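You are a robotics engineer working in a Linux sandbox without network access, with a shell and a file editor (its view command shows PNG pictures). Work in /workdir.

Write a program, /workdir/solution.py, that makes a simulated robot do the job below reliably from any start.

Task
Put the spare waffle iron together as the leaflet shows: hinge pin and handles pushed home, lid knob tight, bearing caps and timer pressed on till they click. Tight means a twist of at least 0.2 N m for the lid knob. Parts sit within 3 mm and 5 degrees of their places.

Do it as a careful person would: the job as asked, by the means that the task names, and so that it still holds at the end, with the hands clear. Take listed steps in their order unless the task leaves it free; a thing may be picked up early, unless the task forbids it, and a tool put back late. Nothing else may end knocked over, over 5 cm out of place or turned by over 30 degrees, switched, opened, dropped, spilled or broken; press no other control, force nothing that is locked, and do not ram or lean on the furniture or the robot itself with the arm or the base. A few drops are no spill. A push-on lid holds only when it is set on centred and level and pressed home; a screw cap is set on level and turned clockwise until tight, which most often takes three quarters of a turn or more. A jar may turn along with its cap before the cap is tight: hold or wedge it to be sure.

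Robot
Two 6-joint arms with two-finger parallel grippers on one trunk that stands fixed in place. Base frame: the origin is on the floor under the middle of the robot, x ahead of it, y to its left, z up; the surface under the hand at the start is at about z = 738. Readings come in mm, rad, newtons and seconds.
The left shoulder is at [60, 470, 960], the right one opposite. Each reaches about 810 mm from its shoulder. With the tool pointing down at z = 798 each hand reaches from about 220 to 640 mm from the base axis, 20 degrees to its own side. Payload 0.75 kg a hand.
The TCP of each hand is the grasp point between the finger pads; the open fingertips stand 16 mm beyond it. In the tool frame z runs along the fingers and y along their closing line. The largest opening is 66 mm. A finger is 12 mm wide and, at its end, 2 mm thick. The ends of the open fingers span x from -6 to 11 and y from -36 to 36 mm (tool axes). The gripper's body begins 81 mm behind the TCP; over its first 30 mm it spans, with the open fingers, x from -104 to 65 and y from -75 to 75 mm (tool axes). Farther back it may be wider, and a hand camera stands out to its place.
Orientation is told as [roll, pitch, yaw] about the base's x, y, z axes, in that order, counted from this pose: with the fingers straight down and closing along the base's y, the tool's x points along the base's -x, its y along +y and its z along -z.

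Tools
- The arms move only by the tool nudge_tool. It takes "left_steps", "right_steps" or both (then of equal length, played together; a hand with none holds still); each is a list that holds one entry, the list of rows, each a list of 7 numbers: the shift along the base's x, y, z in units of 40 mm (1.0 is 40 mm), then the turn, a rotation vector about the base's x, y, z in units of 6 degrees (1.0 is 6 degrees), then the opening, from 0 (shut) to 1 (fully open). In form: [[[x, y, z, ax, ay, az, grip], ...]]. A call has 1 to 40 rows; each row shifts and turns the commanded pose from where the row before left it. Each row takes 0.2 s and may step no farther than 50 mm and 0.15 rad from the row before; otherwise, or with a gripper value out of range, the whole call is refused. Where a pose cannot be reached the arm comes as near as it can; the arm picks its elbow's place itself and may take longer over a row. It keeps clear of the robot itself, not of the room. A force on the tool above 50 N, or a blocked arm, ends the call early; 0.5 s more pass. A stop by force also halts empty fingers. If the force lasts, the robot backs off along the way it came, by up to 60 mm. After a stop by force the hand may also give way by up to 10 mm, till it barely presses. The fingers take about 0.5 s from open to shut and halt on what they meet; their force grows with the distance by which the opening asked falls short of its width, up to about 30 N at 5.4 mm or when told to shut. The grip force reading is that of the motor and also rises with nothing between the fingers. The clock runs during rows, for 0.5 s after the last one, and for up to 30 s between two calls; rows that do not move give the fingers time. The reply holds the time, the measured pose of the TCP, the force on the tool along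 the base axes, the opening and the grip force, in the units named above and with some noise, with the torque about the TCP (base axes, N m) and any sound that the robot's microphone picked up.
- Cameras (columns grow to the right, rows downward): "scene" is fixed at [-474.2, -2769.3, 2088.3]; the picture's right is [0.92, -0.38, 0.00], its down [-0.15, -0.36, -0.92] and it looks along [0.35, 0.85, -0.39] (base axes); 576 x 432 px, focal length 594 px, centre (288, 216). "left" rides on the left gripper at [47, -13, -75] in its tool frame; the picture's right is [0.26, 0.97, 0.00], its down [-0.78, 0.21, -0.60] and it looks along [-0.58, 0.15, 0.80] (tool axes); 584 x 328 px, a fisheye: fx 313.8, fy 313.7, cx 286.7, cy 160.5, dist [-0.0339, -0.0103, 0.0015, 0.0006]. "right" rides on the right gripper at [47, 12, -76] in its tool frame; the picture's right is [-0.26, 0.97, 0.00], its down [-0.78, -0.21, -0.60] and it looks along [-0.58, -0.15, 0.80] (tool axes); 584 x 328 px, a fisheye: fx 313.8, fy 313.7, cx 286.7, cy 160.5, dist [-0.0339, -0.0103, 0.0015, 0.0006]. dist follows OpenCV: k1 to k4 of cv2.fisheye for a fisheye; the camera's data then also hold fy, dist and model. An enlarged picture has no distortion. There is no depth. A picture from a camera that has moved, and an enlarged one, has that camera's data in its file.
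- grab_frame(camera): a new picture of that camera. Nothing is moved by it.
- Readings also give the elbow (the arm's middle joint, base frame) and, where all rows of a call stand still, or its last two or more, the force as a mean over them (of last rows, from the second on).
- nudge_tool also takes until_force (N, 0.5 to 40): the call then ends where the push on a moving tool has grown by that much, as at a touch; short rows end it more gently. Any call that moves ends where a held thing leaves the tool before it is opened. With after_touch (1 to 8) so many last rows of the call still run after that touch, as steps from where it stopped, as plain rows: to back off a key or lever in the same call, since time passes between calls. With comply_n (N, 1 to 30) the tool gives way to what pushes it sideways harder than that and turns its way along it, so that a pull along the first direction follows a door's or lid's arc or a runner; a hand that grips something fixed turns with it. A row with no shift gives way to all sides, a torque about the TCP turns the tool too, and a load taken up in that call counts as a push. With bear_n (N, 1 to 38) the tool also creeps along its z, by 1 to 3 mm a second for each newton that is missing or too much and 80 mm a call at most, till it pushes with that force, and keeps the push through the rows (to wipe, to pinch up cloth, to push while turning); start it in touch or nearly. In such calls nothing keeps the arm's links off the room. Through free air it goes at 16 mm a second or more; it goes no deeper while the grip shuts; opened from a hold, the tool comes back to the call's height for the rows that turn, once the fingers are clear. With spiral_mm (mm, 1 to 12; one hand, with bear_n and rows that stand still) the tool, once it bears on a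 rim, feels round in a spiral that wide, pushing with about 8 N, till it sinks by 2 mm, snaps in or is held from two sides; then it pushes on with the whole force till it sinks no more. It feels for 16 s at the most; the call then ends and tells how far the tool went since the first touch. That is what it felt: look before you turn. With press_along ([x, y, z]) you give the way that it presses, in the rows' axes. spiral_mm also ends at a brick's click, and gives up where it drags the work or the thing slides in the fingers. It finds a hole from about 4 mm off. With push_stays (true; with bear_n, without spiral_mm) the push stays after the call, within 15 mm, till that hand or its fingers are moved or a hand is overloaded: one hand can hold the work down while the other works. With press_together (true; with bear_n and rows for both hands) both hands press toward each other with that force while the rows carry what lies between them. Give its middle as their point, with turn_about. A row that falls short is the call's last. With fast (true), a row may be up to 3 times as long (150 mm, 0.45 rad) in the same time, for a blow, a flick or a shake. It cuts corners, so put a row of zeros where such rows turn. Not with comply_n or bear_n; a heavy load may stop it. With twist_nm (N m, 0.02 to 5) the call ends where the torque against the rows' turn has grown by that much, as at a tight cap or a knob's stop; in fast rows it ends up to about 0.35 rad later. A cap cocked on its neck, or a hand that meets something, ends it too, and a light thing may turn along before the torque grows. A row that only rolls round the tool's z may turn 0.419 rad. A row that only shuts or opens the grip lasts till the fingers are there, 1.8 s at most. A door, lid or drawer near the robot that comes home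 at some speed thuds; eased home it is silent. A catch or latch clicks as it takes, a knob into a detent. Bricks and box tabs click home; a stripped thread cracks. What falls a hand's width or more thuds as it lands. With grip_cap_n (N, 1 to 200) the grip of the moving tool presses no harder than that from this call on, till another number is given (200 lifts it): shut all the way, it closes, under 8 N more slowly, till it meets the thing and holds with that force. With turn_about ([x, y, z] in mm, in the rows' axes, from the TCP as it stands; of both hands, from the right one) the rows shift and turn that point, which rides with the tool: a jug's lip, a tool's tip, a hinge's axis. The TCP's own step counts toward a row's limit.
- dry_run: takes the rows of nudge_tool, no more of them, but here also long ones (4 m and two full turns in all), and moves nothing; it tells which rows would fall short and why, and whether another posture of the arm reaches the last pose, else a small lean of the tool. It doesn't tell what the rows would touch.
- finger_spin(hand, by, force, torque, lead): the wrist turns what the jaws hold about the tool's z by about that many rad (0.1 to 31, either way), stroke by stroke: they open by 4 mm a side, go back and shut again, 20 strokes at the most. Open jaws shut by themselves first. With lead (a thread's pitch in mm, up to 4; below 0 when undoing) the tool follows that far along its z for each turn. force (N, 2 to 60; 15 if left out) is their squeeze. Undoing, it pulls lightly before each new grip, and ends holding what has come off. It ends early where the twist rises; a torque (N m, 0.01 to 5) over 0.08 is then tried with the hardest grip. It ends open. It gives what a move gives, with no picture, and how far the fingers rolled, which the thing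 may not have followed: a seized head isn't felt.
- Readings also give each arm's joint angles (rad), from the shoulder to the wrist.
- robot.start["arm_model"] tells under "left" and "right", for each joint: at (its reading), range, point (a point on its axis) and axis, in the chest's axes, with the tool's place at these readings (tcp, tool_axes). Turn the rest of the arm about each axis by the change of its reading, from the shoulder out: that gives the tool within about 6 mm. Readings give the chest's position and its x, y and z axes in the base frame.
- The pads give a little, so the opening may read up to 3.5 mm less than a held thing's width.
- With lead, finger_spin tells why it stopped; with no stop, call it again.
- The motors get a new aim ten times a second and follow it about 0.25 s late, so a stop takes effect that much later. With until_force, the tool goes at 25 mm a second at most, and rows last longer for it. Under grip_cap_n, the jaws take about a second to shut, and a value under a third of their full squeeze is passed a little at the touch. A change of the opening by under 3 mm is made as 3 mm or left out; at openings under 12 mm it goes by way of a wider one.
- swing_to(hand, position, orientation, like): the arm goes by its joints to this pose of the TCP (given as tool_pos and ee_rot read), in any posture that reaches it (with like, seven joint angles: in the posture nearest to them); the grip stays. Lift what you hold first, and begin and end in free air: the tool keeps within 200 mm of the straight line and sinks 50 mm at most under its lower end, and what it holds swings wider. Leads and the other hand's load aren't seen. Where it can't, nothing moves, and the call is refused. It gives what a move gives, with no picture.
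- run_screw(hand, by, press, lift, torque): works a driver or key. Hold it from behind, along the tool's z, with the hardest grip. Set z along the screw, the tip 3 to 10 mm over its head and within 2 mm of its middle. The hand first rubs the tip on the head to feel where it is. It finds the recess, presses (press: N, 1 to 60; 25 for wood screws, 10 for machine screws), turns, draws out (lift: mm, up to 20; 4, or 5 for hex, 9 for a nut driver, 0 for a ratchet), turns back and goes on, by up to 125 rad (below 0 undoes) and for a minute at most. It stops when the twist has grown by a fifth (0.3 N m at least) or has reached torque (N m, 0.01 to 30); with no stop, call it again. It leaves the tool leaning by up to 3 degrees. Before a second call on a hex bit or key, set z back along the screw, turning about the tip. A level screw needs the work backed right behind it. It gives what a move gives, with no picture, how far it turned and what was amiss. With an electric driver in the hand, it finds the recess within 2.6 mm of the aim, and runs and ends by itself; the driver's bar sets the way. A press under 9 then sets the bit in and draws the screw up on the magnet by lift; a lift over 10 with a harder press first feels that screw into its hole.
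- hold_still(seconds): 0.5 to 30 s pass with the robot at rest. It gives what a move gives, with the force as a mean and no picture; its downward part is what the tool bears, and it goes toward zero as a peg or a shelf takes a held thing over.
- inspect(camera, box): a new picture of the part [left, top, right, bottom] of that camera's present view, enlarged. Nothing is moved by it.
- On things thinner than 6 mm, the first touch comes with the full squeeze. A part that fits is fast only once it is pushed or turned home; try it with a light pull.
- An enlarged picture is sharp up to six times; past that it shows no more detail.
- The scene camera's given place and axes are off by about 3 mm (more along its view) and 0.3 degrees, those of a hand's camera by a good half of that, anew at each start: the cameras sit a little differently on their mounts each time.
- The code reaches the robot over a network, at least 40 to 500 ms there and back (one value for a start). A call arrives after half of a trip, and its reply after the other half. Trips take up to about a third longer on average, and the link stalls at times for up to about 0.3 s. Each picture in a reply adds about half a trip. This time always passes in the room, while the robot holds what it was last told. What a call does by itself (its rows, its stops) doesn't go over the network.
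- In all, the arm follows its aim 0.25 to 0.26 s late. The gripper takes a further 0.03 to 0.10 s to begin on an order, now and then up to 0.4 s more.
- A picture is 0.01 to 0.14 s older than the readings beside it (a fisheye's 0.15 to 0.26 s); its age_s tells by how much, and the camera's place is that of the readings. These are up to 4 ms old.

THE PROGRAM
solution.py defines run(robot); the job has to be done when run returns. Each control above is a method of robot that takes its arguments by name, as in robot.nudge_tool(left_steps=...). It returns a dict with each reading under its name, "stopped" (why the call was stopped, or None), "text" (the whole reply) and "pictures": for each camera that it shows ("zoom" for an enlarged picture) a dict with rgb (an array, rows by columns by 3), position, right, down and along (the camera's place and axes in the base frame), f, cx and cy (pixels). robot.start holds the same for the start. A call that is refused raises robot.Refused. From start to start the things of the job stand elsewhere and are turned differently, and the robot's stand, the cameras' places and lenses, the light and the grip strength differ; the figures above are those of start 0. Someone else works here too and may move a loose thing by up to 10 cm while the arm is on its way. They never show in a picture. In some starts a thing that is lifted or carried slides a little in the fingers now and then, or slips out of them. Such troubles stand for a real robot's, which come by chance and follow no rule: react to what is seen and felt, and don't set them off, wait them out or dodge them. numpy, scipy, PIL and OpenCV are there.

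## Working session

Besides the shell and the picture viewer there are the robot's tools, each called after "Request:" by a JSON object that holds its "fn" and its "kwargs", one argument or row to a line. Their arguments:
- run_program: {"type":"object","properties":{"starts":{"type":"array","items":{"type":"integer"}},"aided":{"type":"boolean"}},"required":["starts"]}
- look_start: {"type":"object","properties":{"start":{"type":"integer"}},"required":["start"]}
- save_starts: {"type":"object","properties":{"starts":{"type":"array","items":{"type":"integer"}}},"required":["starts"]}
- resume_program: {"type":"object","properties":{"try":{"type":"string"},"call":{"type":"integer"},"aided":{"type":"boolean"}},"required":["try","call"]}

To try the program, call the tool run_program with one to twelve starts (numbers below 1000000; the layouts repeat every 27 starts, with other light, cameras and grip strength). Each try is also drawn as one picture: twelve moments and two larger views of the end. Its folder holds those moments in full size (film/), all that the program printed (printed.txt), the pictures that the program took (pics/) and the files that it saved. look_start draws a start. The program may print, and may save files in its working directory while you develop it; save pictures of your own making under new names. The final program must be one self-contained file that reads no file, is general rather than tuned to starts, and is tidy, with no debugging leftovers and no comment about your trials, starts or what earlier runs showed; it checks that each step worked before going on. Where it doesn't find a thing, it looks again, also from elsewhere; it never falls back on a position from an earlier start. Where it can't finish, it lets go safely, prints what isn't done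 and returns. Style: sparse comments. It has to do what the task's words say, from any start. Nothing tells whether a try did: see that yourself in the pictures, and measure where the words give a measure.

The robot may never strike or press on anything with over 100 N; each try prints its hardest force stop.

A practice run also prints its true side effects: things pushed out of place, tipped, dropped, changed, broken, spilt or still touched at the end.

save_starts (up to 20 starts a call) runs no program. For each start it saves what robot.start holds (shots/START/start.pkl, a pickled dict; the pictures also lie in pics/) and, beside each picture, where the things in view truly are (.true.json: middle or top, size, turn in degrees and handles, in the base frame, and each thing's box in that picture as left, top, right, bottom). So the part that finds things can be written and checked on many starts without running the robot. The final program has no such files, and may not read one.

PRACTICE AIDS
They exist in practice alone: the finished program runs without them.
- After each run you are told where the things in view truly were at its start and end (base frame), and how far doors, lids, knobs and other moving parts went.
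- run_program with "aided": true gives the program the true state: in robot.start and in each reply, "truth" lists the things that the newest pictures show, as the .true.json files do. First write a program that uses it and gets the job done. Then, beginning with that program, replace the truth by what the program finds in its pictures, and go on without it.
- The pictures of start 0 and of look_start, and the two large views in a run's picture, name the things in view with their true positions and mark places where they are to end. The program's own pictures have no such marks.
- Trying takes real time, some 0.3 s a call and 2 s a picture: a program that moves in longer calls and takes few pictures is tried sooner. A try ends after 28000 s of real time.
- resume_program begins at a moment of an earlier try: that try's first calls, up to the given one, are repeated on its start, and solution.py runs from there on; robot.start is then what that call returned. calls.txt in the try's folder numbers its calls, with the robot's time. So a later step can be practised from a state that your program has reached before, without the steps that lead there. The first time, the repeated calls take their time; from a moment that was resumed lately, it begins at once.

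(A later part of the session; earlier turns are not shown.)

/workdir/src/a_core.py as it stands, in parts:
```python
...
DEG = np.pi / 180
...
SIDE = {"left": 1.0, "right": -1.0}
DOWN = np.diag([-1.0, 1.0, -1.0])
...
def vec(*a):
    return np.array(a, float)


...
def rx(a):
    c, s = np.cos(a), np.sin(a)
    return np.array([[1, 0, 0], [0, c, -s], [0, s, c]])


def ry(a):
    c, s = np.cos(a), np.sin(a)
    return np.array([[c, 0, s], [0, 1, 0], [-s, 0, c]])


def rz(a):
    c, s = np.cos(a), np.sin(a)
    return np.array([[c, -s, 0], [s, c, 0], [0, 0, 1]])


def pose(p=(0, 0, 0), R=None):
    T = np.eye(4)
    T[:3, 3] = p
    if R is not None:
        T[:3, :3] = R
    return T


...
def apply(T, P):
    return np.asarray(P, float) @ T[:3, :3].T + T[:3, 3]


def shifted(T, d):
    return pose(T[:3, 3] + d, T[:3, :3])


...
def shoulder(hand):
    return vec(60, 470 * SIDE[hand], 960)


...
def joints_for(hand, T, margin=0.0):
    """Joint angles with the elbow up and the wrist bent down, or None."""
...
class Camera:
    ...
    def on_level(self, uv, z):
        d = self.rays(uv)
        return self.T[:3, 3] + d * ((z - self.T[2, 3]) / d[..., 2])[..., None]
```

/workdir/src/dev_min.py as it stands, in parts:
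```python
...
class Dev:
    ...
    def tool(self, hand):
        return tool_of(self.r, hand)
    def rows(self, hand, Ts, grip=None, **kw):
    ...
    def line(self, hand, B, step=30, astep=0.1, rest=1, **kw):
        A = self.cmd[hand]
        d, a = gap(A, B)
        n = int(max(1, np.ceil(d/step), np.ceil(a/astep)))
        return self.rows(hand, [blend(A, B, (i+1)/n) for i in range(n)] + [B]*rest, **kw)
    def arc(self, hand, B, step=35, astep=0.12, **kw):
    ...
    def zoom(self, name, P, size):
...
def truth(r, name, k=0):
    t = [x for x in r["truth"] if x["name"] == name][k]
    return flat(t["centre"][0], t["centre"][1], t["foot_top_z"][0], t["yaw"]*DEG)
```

View /workdir/tmp/a.png

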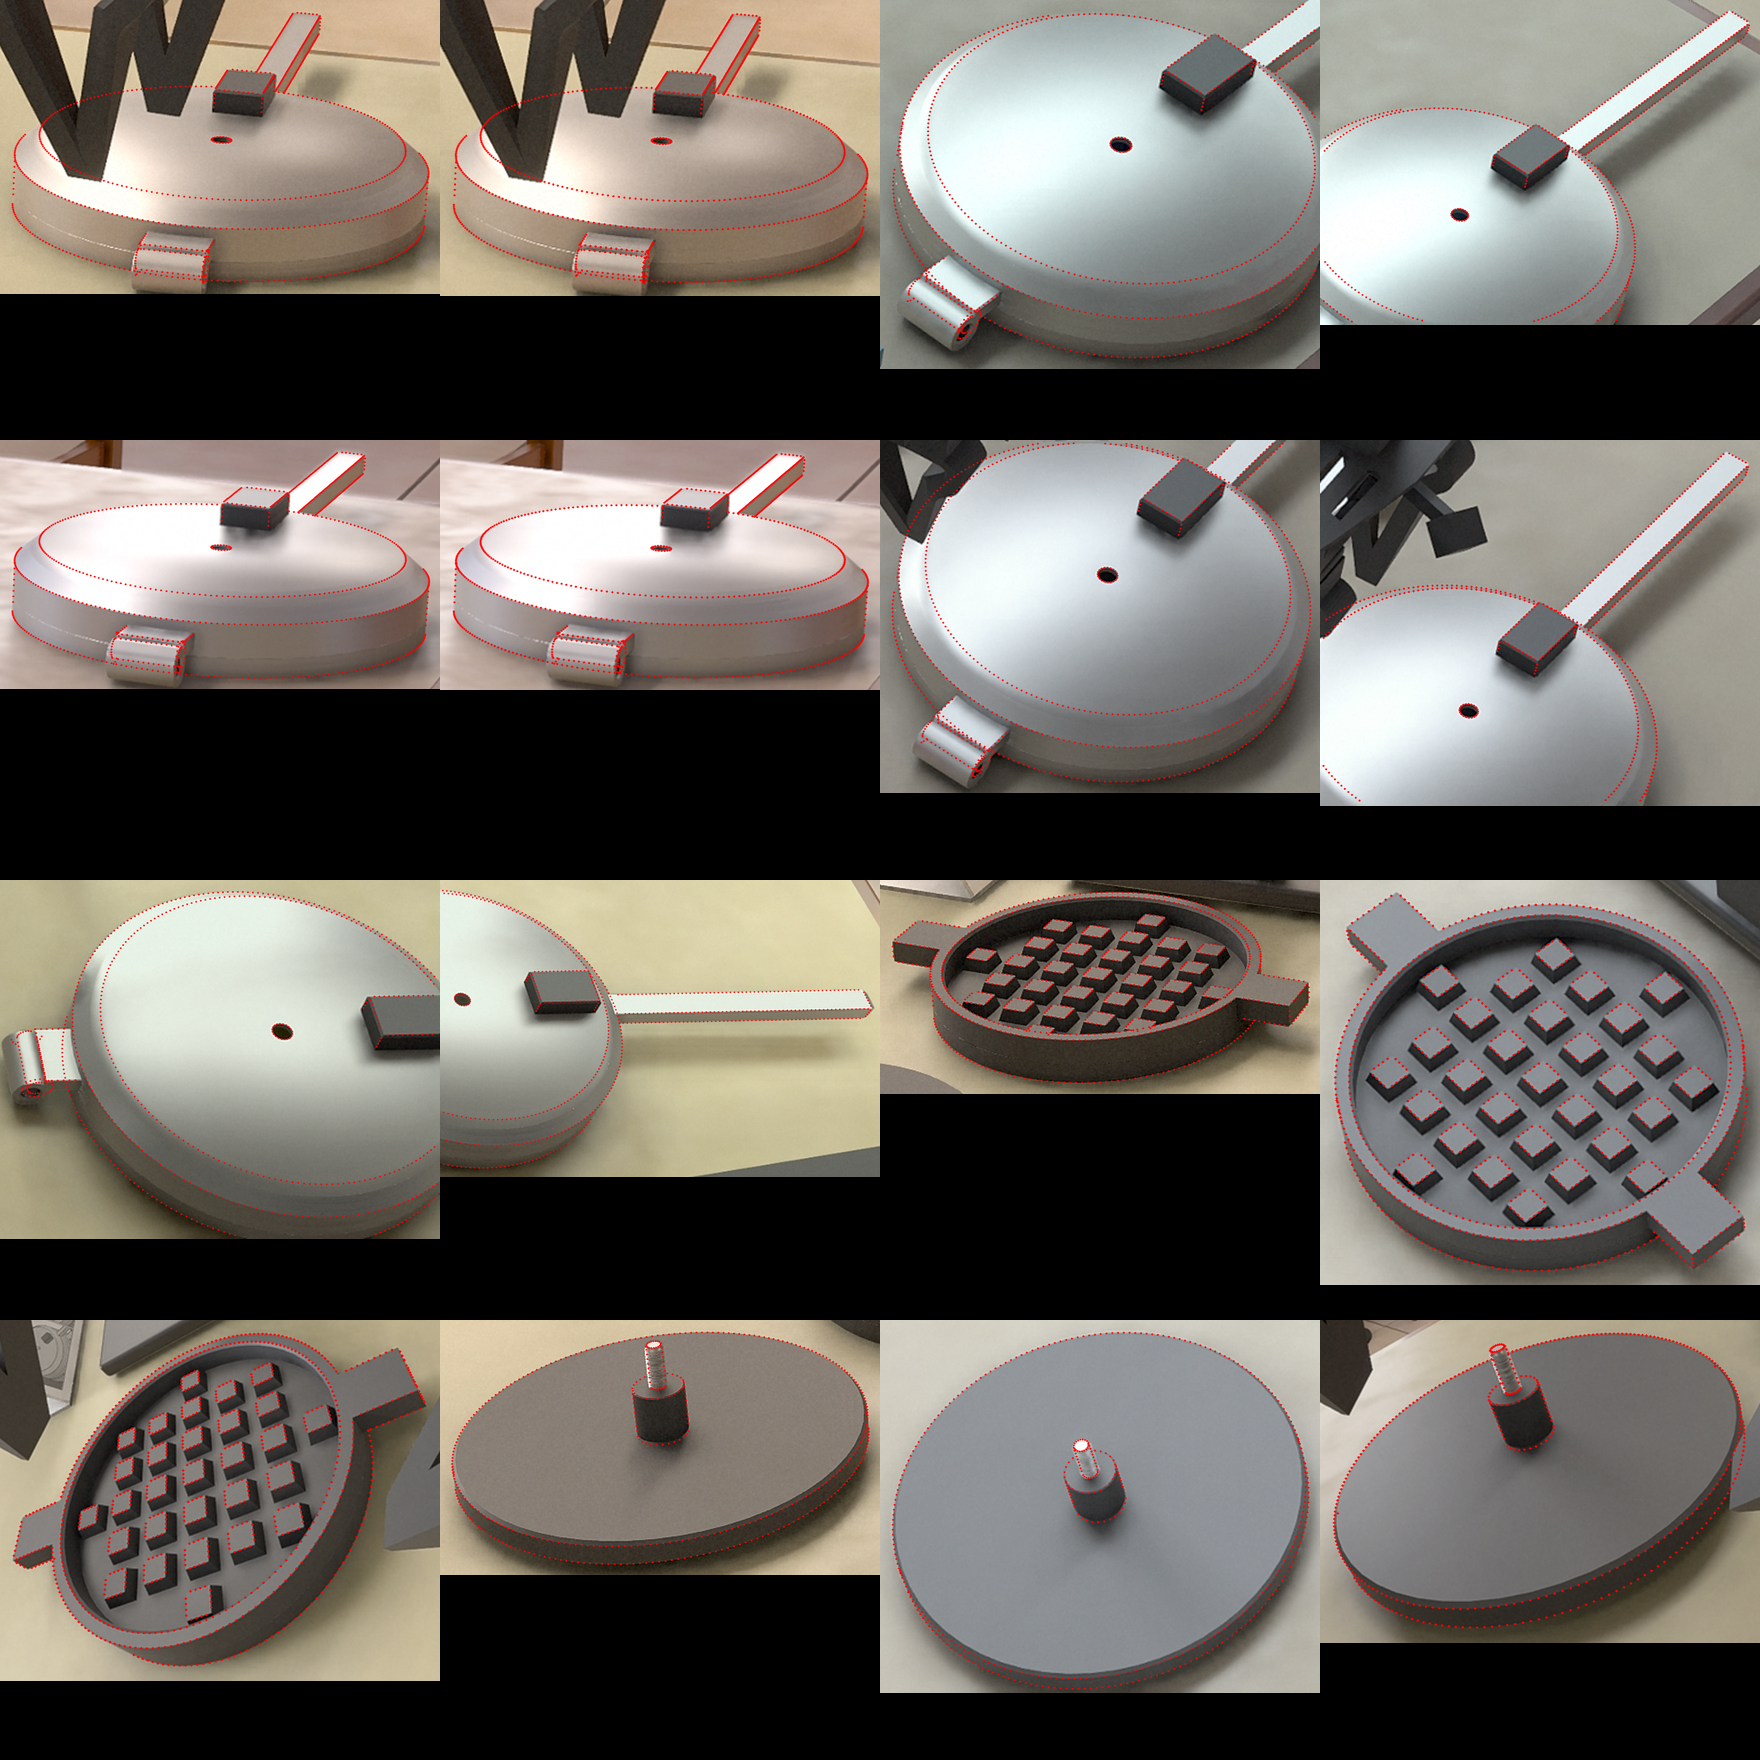

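```bash
cd /workdir; cat > exp4.py <<'EOF'

def tool_pose(hand, p, tilt, spin, side=0.0):
    w = np.asarray(p) - shoulder(hand); az = np.arctan2(w[1], w[0])
    return pose(p, rz(az) @ rx(side) @ ry(-tilt) @ rz(spin) @ DOWN)

def run(robot):
    d = Dev(robot)
    r0 = robot.start
    F = truth(r0, "waffle iron frame"); zt = F[2,3]
    LOG = []
    rs = np.random.RandomState(int(F[0,3]))
    def snap(hand, tag):
        r = robot.hold_still(seconds=0.5); d.r = r
        z = robot.grab_frame(camera=hand)
        LOG.append(dict(tag=tag, hand=hand, r={k:v for k,v in r.items() if k not in ("pictures","truth")}, cmd=d.cmd[hand].copy(), pic=z["pictures"][hand], truth=z["truth"], grip=d.grip[hand]))
    for h in SIDE:
        snap(h, "start")
        d.arc(h, pose((330, 480*SIDE[h], 1020), DOWN))
    for h in SIDE:
        for g in (1.0, 0.75, 0.5, 0.25, 0.0, 1.0):
            d.rows(h, [d.cmd[h]]*4, grip=g); snap(h, "finger")
            if g in (0.5, 0.0):
                z = d.zoom(h, apply(d.tool(h), (0,0,0)), 70)
                LOG.append(dict(LOG[-1], tag="tip", pic=z["pictures"]["zoom"]))
        n = 0
        while n < 24:
            p = vec(rs.uniform(300, 620), SIDE[h]*rs.uniform(-100, 480), zt + rs.uniform(170, 290))
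            if p[0] > F[0,3] - 10: continue
            T = tool_pose(h, p, rs.uniform(-15, 35)*DEG, rs.uniform(-100, 100)*DEG, rs.uniform(-15,15)*DEG)
            if joints_for(h, T, 0.08) is None: continue
            c = Camera(d.pic[h]); c.T = T @ d.mount[h]
            g = c.on_level(vec(287, 130), zt)
            if not (380 < g[0] < 700 and -560 < g[1] < 420): continue
            n += 1
            d.arc(h, T); snap(h, "pose")
            if n % 4 == 0:
                for dv in ((0,0,-12), (0,0,12), (0,12,0), (0,-12,0)):
                    d.line(h, shifted(d.cmd[h], dv), step=6); snap(h, "small")
        d.arc(h, pose((330, 480*SIDE[h], 1020), DOWN))
    pickle.dump(LOG, open("log.pkl", "wb"))
EOF
cat src/a_core.py src/dev_min.py exp4.py > solution.py
```

```text
(no output)
```

Request:
{"fn": "run_program", "kwargs": {
  "starts": [3,7,12],
  "aided": true
}}

```text
start 3: the program ran to its end; ended at 373 s after 336 calls; force stops 0; side effects: none; picture: runs/008_start3/film.png
truly, at the start (base frame, mm): waffle iron frame middle [618.0, -188.0, 800.0], turned -90.0 degrees; drip pan middle [723.0, -656.0, 764.0], turned -155.0 degrees; bearing block middle [316.0, -112.0, 768.0], turned -37.0 degrees; bearing block middle [393.0, -385.0, 768.0], turned 3.0 degrees; iron housing middle [408.0, 216.0, 773.0], turned -91.0 degrees; eared waffle grid middle [636.0, 101.0, 761.0], turned -90.0 degrees; bossed waffle grid middle [674.0, 314.0, 777.0], turned 77.0 degrees; iron lid middle [388.0, -639.0, 771.0], turned -92.0 degrees; hinge pin middle [348.0, -264.0, 758.0], turned -71.0 degrees; iron handle middle [473.0, -294.0, 758.0], turned -78.0 degrees; iron handle middle [650.0, -466.0, 758.0], turned -37.0 degrees; bearing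 cap middle [447.0, -36.0, 766.0], turned -110.0 degrees; bearing cap middle [318.0, -356.0, 766.0], turned -24.0 degrees; lid knob middle [384.0, -97.0, 759.0], turned 172.0 degrees; clip-on timer middle [446.0, -193.0, 758.0], turned -122.0 degrees
truly, at the end (base frame, mm): waffle iron frame middle [618.0, -188.0, 800.0], turned -90.0 degrees; drip pan middle [723.0, -656.0, 764.0], turned -155.0 degrees; bearing block middle [316.0, -112.0, 768.0], turned -37.0 degrees; bearing block middle [393.0, -385.0, 768.0], turned 3.0 degrees; iron housing middle [408.0, 216.0, 773.0], turned -91.0 degrees; eared waffle grid middle [636.0, 101.0, 761.0], turned -90.0 degrees; bossed waffle grid middle [674.0, 314.0, 777.0], turned 77.0 degrees; iron lid middle [388.0, -639.0, 771.0], turned -92.0 degrees; hinge pin middle [348.0, -264.0, 758.0], turned -71.0 degrees; iron handle middle [473.0, -294.0, 758.0], turned -78.0 degrees; iron handle middle [650.0, -466.0, 758.0], turned -37.0 degrees; bearing cap middle [447.0, -36.0, 766.0], turned -110.0 degrees; bearing cap middle [318.0, -356.0, 766.0], turned -24.0 degrees; lid knob middle [384.0, -97.0, 759.0], turned 172.0 degrees; clip-on timer middle [446.0, -193.0, 758.0], turned -122.0 degrees

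start 7: the program ran to its end; ended at 493 s after 336 calls; force stops 0; side effects: none; picture: runs/008_start7/film.png
truly, at the start (base frame, mm): waffle iron frame middle [626.0, -63.0, 789.0], turned -88.0 degrees; drip pan middle [749.0, -523.0, 753.0], turned 115.0 degrees; bearing block middle [473.0, 48.0, 757.0], turned 44.0 degrees; bearing block middle [476.0, -40.0, 757.0], turned -113.0 degrees; iron housing middle [381.0, 319.0, 761.0], turned -92.0 degrees; eared waffle grid middle [633.0, 212.0, 749.0], turned -89.0 degrees; bossed waffle grid middle [725.0, 408.0, 766.0], turned 0.0 degrees; iron lid middle [421.0, -496.0, 760.0], turned -90.0 degrees; hinge pin middle [323.0, -167.0, 747.0], turned -9.0 degrees; iron handle middle [411.0, -219.0, 747.0], turned 132.0 degrees; iron handle middle [581.0, -342.0, 747.0], turned -41.0 degrees; bearing cap middle [345.0, 5.0, 755.0], turned -80.0 degrees; bearing cap middle [374.0, -58.0, 755.0], turned 144.0 degrees; lid knob middle [281.0, 52.0, 747.0], turned -7.0 degrees; clip-on timer middle [434.0, -140.0, 747.0], turned -72.0 degrees
truly, at the end (base frame, mm): waffle iron frame middle [626.0, -63.0, 789.0], turned -88.0 degrees; drip pan middle [749.0, -523.0, 753.0], turned 115.0 degrees; bearing block middle [473.0, 48.0, 757.0], turned 44.0 degrees; bearing block middle [476.0, -40.0, 757.0], turned -113.0 degrees; iron housing middle [381.0, 319.0, 761.0], turned -92.0 degrees; eared waffle grid middle [633.0, 212.0, 749.0], turned -89.0 degrees; bossed waffle grid middle [725.0, 408.0, 766.0], turned 0.0 degrees; iron lid middle [421.0, -496.0, 760.0], turned -90.0 degrees; hinge pin middle [323.0, -167.0, 747.0], turned -9.0 degrees; iron handle middle [411.0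, -219.0, 747.0], turned 132.0 degrees; iron handle middle [581.0, -342.0, 747.0], turned -41.0 degrees; bearing cap middle [345.0, 5.0, 755.0], turned -80.0 degrees; bearing cap middle [374.0, -58.0, 755.0], turned 144.0 degrees; lid knob middle [281.0, 52.0, 747.0], turned -7.0 degrees; clip-on timer middle [434.0, -140.0, 747.0], turned -72.0 degrees

start 12: the program ran to its end; ended at 446 s after 336 calls; force stops 0; side effects: none; picture: runs/008_start12/film.png
truly, at the start (base frame, mm): waffle iron frame middle [589.0, -144.0, 799.0], turned -88.0 degrees; drip pan middle [749.0, -562.0, 763.0], turned -166.0 degrees; bearing block middle [378.0, -48.0, 767.0], turned 10.0 degrees; bearing block middle [435.0, -47.0, 767.0], turned 151.0 degrees; iron housing middle [359.0, 249.0, 771.0], turned -89.0 degrees; eared waffle grid middle [603.0, 139.0, 759.0], turned -89.0 degrees; bossed waffle grid middle [649.0, 350.0, 776.0], turned 77.0 degrees; iron lid middle [402.0, -597.0, 770.0], turned -89.0 degrees; hinge pin middle [386.0, -212.0, 757.0], turned -64.0 degrees; iron handle middle [655.0, -377.0, 757.0], turned 126.0 degrees; iron handle middle [537.0, -350.0, 757.0], turned 175.0 degrees; bearing cap middle [313.0, -5.0, 765.0], turned -103.0 degrees; bearing cap middle [375.0, -141.0, 765.0], turned -90.0 degrees; lid knob middle [296.0, -170.0, 757.0], turned 34.0 degrees; clip-on timer middle [438.0, -332.0, 757.0], turned -130.0 degrees
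truly, at the end (base frame, mm): waffle iron frame middle [589.0, -144.0, 799.0], turned -88.0 degrees; drip pan middle [749.0, -562.0, 763.0], turned -166.0 degrees; bearing block middle [378.0, -48.0, 767.0], turned 10.0 degrees; bearing block middle [435.0, -47.0, 767.0], turned 151.0 degrees; iron housing middle [359.0, 249.0, 771.0], turned -89.0 degrees; eared waffle grid middle [603.0, 139.0, 759.0], turned -89.0 degrees; bossed waffle grid middle [649.0, 350.0, 776.0], turned 77.0 degrees; iron lid middle [402.0, -597.0, 770.0], turned -89.0 degrees; hinge pin middle [386.0, -212.0, 757.0], turned -64.0 degrees; iron handle middle [655.0, -377.0, 757.0], turned 126.0 degrees; iron handle middle [537.0, -350.0, 757.0], turned 175.0 degrees; bearing cap middle [313.0, -5.0, 765.0], turned -103.0 degrees; bearing cap middle [375.0, -141.0, 765.0], turned -90.0 degrees; lid knob middle [296.0, -170.0, 757.0], turned 34.0 degrees; clip-on timer middle [438.0, -332.0, 757.0], turned -130.0 degrees
t': [0.017, 0.906]}
  !! {'head pan, tilt': [0.017, 0.906]}
  !! {'head pan, tilt': [0.017, 0.906]}
  !! {'head pan, tilt': [0.017, 0.906]}
  !! {'head pan, tilt': [0.017, 0.906]}
  !! {'head pan, tilt': [0.017, 0.906]}
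  !! {'head pan, tilt': [0.017, 0.906]}
  !! {'head pan, tilt': [0.017, 0.906]}
  !! {'head pan, tilt': [0.017, 0.906]}
  !! {'head pan, tilt': [0.017, 0.906]}
  !! {'head pan, tilt': [0.017, 0.906]}
  !! {'head pan, tilt': [0.017, 0.906]}
  !! {'head pan, tilt': [0.017, 0.906]}
  !! {'head pan, tilt': [0.017, 0.906]}
  !! {'head pan, tilt': [0.017, 0.906]}
  !! {'head pan, tilt': [0.017, 0.906]}
  !! {'head pan, tilt': [0.017, 0.906]}
  !! {'head pan, tilt': [0.017, 0.906]}
  !! {'head pan, tilt': [0.017, 0.906]}
  !! {'head pan, tilt': [0.017, 0.906]}
  !! {'head pan, tilt': [0.017, 0.906]}
  !! {'head pan, tilt': [0.017, 0.906]}
  !! {'head pan, tilt': [0.017, 0.906]}
  !! {'head pan, tilt': [0.017, 0.906]}
  !! {'head pan, tilt': [0.017, 0.906]}
  !! {'head pan, tilt': [0.017, 0.906]}
  !! {'head pan, tilt': [0.017, 0.906]}
  !! {'head pan, tilt': [0.017, 0.906]}
  !! {'head pan, tilt': [0.017, 0.906]}
  !! {'head pan, tilt': [0.017, 0.906]}
  !! {'head pan, tilt': [0.017, 0.906]}
  !! {'head pan, tilt': [0.017, 0.906]}
  !! {'head pan, tilt': [0.017, 0.906]}
  !! {'head pan, tilt': [0.017, 0.906]}
  !! {'head pan, tilt': [0.017, 0.906]}
  !! {'head pan, tilt': [0.017, 0.906]}
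  !! {'head pan, tilt': [0.017, 0.906]}
  !! {'head pan, tilt': [0.017, 0.906]}
  !! {'head pan, tilt': [0.017, 0.906]}
  !! {'head pan, tilt': [0.017, 0.906]}
  !! {'head pan, tilt': [0.017, 0.906]}
  !! {'head pan, tilt': [0.017, 0.906]}
  !! {'head pan, tilt': [0.017, 0.906]}
  !! {'head pan, tilt': [0.017, 0.906]}
  !! {'head pan, tilt': [0.017, 0.906]}
  !! {'head pan, tilt': [0.017, 0.906]}
  !! {'head pan, tilt': [0.017, 0.906]}
  !! {'head pan, tilt': [0.017, 0.906]}
  !! {'head pan, tilt': [0.017, 0.906]}
  !! {'head pan, tilt': [0.017, 0.906]}
  !! {'head pan, tilt': [0.017, 0.906]}
  !! {'head pan, tilt': [0.017, 0.906]}
  !! {'head pan, tilt': [0.017, 0.906]}
  !! {'head pan, tilt': [0.017, 0.906]}
  !! {'head pan, tilt': [0.017, 0.906]}
  !! {'head pan, tilt': [0.017, 0.906]}
  !! {'head pan, tilt': [0.017, 0.906]}
  !! {'head pan, tilt': [0.017, 0.906]}
  !! {'head pan, tilt': [0.017, 0.906]}
  !! {'head pan, tilt': [0.017, 0.906]}
  !! {'head pan, tilt': [0.017, 0.906]}
  !! {'head pan, tilt': [0.017, 0.906]}
  !! {'head pan, tilt': [0.017, 0.906]}
```

```bash
cd /workdir; ls runs
```

```text
003_start0
004_start0
005_start1
006_start7
007_start1
007_start11
007_start3
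007_start4
007_start8
008_start12
008_start3
008_start7
```

```bash
cd /workdir; rm -f tmp/a.png; python3 - <<'EOF'
import pickle,numpy as np,cv2
from PIL import Image
L=pickle.load(open('runs/008_start7/log.pkl','rb'))
F=[e for e in L if e['tag']=='finger']
for e in F: print(e['hand'],e['grip'],e['r'][e['hand']+'_gripper_width'],e['r'][e['hand']+'_grasp_force'])
def g(e):
    im=cv2.resize((255*(e['pic']['rgb']/255.)**0.6).astype(np.uint8),None,fx=1.5,fy=1.5,interpolation=cv2.INTER_CUBIC)
    for u in range(0,584,50): cv2.line(im,(int(u*1.5),0),(int(u*1.5),8),(255,0,0)); cv2.putText(im,str(u),(int(u*1.5),20),0,0.4,(255,0,0))
    for v in range(0,328,50): cv2.line(im,(0,int(v*1.5)),(8,int(v*1.5)),(255,0,0)); cv2.putText(im,str(v),(10,int(v*1.5)),0,0.4,(255,0,0))
    return im
T=[e for e in L if e['tag']=='tip']
tips=np.hstack([cv2.resize((255*(e['pic']['rgb']/255.)**0.6).astype(np.uint8),(438,438)) for e in T])
Image.fromarray(np.vstack([np.hstack([g(F[6]),g(F[8])]),np.hstack([g(F[10]),g(F[2])]),tips])).save('tmp/a.png')
EOF
```

```text
left 1.0 65.9 0.0
left 0.75 50.0 0.1
left 0.5 33.0 0.1
left 0.25 17.0 0.0
left 0.0 0.0 25.8
left 1.0 65.9 0.1
right 1.0 65.9 0.1
right 0.75 50.0 0.1
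right 0.5 33.0 0.0
right 0.25 16.0 0.1
right 0.0 0.0 26.3
right 1.0 65.9 0.1
```

View /workdir/tmp/a.png

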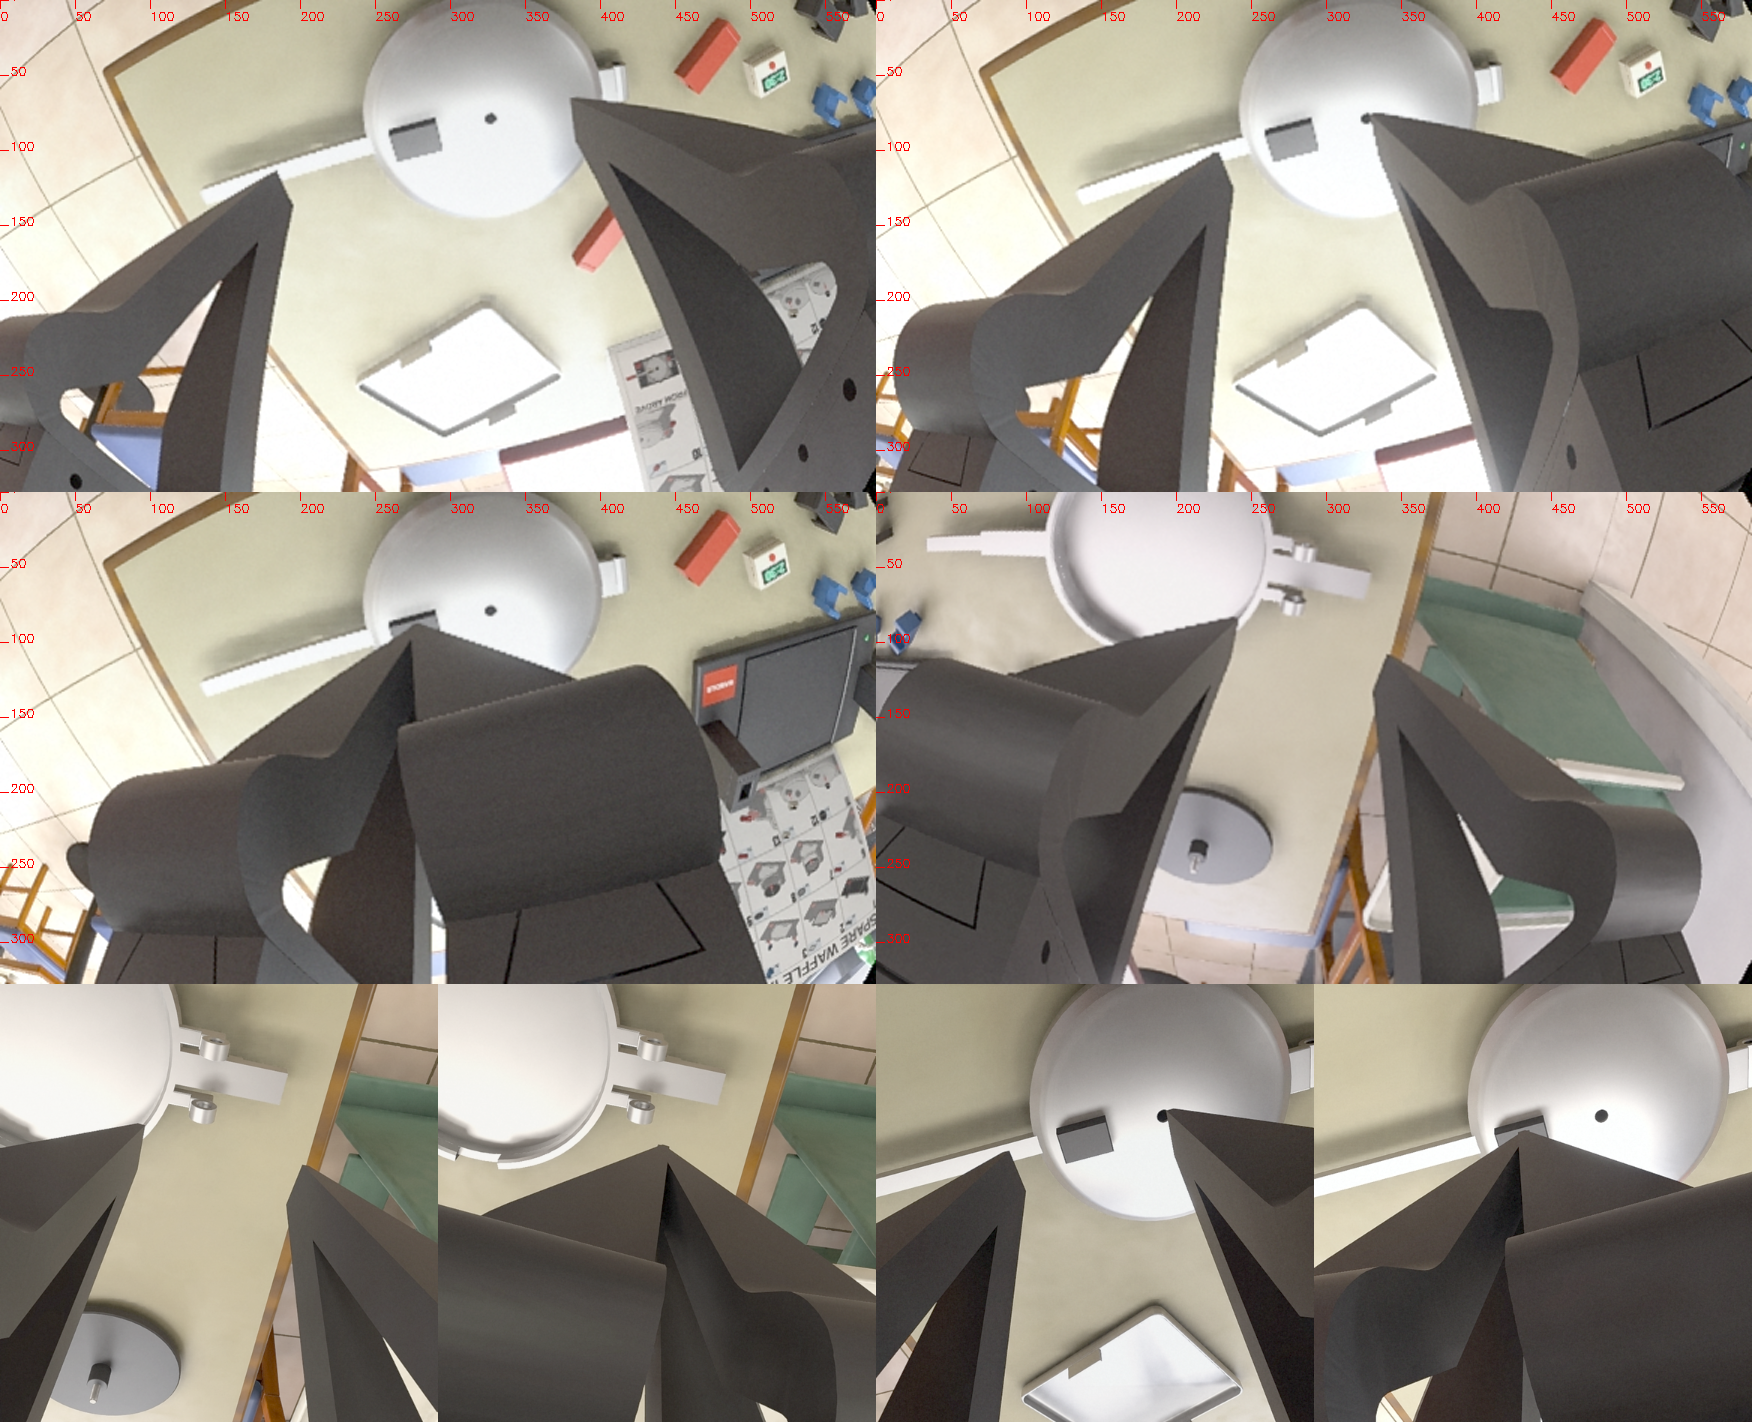

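```bash
cd /workdir; ls; ls src runs; wc -l src/*.py *.py; cat src/a_core.py
```

```text
alltruth.txt
crop.py
exp1.py
exp2.py
exp3.py
exp4.py
m2.py
meas.py
mont.py
pics
pmodels.py
runs
shots
showlog.py
solution.py
src
start0
tmp
runs:
003_start0
004_start0
005_start1
006_start7
007_start1
007_start11
007_start3
007_start4
007_start8
008_start12
008_start3
008_start7

src:
a_core.py
b_shape.py
dev_min.py
  166 src/a_core.py
  162 src/b_shape.py
   82 src/dev_min.py
   12 crop.py
   18 exp1.py
   44 exp2.py
   14 exp3.py
   40 exp4.py
    7 m2.py
  119 meas.py
   16 mont.py
  114 pmodels.py
   16 showlog.py
  288 solution.py
 1098 total
import cv2
import numpy as np
from scipy.optimize import least_squares
from scipy.spatial import ConvexHull
from scipy.spatial.transform import Rotation

DEG = np.pi / 180
EX, EY, EZ = np.eye(3)
SIDE = {"left": 1.0, "right": -1.0}
DOWN = np.diag([-1.0, 1.0, -1.0])
UPPER, UPPER_LEAN, FORE, HAND = 305.94, 0.1974, 300.0, 199.8
Q_LOW = np.array([-3.054, -1.815, 0.035, -3.054, -1.832, -3.054])
Q_HIGH = np.array([3.054, 1.221, 3.106, 3.054, 2.199, 3.054])


def vec(*a):
    return np.array(a, float)


def unit(v):
    v = np.asarray(v, float)
    return v / max(np.linalg.norm(v), 1e-12)


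def wrap(a, period=2 * np.pi):
    return (a + period / 2) % period - period / 2


def rot(v):
    return cv2.Rodrigues(np.asarray(v, float).reshape(3, 1))[0]


def rotvec(R):
    return Rotation.from_matrix(R).as_rotvec()


def rx(a):
    c, s = np.cos(a), np.sin(a)
    return np.array([[1, 0, 0], [0, c, -s], [0, s, c]])


def ry(a):
    c, s = np.cos(a), np.sin(a)
    return np.array([[c, 0, s], [0, 1, 0], [-s, 0, c]])


def rz(a):
    c, s = np.cos(a), np.sin(a)
    return np.array([[c, -s, 0], [s, c, 0], [0, 0, 1]])


def pose(p=(0, 0, 0), R=None):
    T = np.eye(4)
    T[:3, 3] = p
    if R is not None:
        T[:3, :3] = R
    return T


def flat(x, y, z, yaw=0.0):
    return pose((x, y, z), rz(yaw))


def inv(T):
    return pose(-T[:3, :3].T @ T[:3, 3], T[:3, :3].T)


def apply(T, P):
    return np.asarray(P, float) @ T[:3, :3].T + T[:3, 3]


def shifted(T, d):
    return pose(T[:3, 3] + d, T[:3, :3])


def yaw_of(T):
    return np.arctan2(T[1, 0] - T[0, 1], T[0, 0] + T[1, 1])


def gap(A, B):
    return np.linalg.norm(A[:3, 3] - B[:3, 3]), np.linalg.norm(rotvec(A[:3, :3] @ B[:3, :3].T))


def blend(A, B, t):
    turn = rotvec(B[:3, :3] @ A[:3, :3].T)
    return pose(A[:3, 3] + t * (B[:3, 3] - A[:3, 3]), rot(t * turn) @ A[:3, :3])


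def shoulder(hand):
    return vec(60, 470 * SIDE[hand], 960)


def arm_points(hand, q):
    """Elbow, wrist and tool pose for six joint angles."""
    s = SIDE[hand]
    base = rz(-s * q[0])
    elbow = shoulder(hand) + base @ ry(q[1] + UPPER_LEAN)[:, 2] * UPPER
    R = base @ ry(q[1] + q[2])
    wrist = elbow + R[:, 2] * FORE
    R = R @ rz(-s * q[3]) @ ry(q[4]) @ rz(-s * q[5])
    return elbow, wrist, pose(wrist + R[:, 2] * HAND, R)


def forward(hand, q):
    return arm_points(hand, q)[2]


def joints_for(hand, T, margin=0.0):
    """Joint angles with the elbow up and the wrist bent down, or None."""
    s = SIDE[hand]
    w = T[:3, 3] - HAND * T[:3, 2] - shoulder(hand)
    d = np.linalg.norm(w)
    if not 120 < d < UPPER + FORE - 0.5:
        return None
    yaw = np.arctan2(w[1], w[0])
    aim = np.arctan2(np.hypot(w[0], w[1]), w[2])
    upper = aim - np.arccos((UPPER ** 2 + d * d - FORE ** 2) / (2 * UPPER * d))
    fore = aim + np.arccos((FORE ** 2 + d * d - UPPER ** 2) / (2 * FORE * d))
    M = (rz(yaw) @ ry(fore)).T @ T[:3, :3]
    q = vec(-s * yaw, upper - UPPER_LEAN, fore - upper + UPPER_LEAN, -s * np.arctan2(M[1, 2], M[0, 2]),
            np.arccos(np.clip(M[2, 2], -1, 1)), -s * np.arctan2(M[2, 1], -M[2, 0]))
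    if np.any(q < Q_LOW + margin) or np.any(q > Q_HIGH - margin):
        return None
    return q


class Camera:
    def __init__(self, pic):
        self.rgb = pic.get("rgb")
        R = np.array([pic["right"], pic["down"], pic["along"]], float).T
        u, _, v = np.linalg.svd(R)
        self.T = pose(pic["position"], u @ v)
        self.f = vec(pic["f"], pic.get("fy", pic["f"]))
        self.c = vec(pic["cx"], pic["cy"])
        self.dist = np.array(pic["dist"], float) if pic.get("model") == "fisheye" else None

    def _bend(self, th):
        t = th * th
        k = self.dist
        return th * (1 + t * (k[0] + t * (k[1] + t * (k[2] + t * k[3]))))

    def pixels(self, P):
        """Pixels of points given in the camera's own axes."""
        if self.dist is None:
            return P[..., :2] / np.maximum(P[..., 2:], 1e-3) * self.f + self.c
        r = np.maximum(np.hypot(P[..., 0], P[..., 1]), 1e-9)
        scale = self._bend(np.minimum(np.arctan2(r, P[..., 2]), 1.5)) / r
        return P[..., :2] * scale[..., None] * self.f + self.c

    def project(self, P):
        return self.pixels(apply(inv(self.T), P))

    def rays(self, uv):
        m = (np.asarray(uv, float) - self.c) / self.f
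        if self.dist is not None:
            r = np.maximum(np.linalg.norm(m, axis=-1), 1e-9)
            th = r.copy()
            for _ in range(6):
                th = th + (r - self._bend(th))
            m = m * (np.tan(np.minimum(th, 1.5)) / r)[..., None]
        d = np.concatenate([m, np.ones(m.shape[:-1] + (1,))], -1) @ self.T[:3, :3].T
        return d / np.linalg.norm(d, axis=-1, keepdims=True)

    def on_level(self, uv, z):
        d = self.rays(uv)
        return self.T[:3, 3] + d * ((z - self.T[2, 3]) / d[..., 2])[..., None]
```

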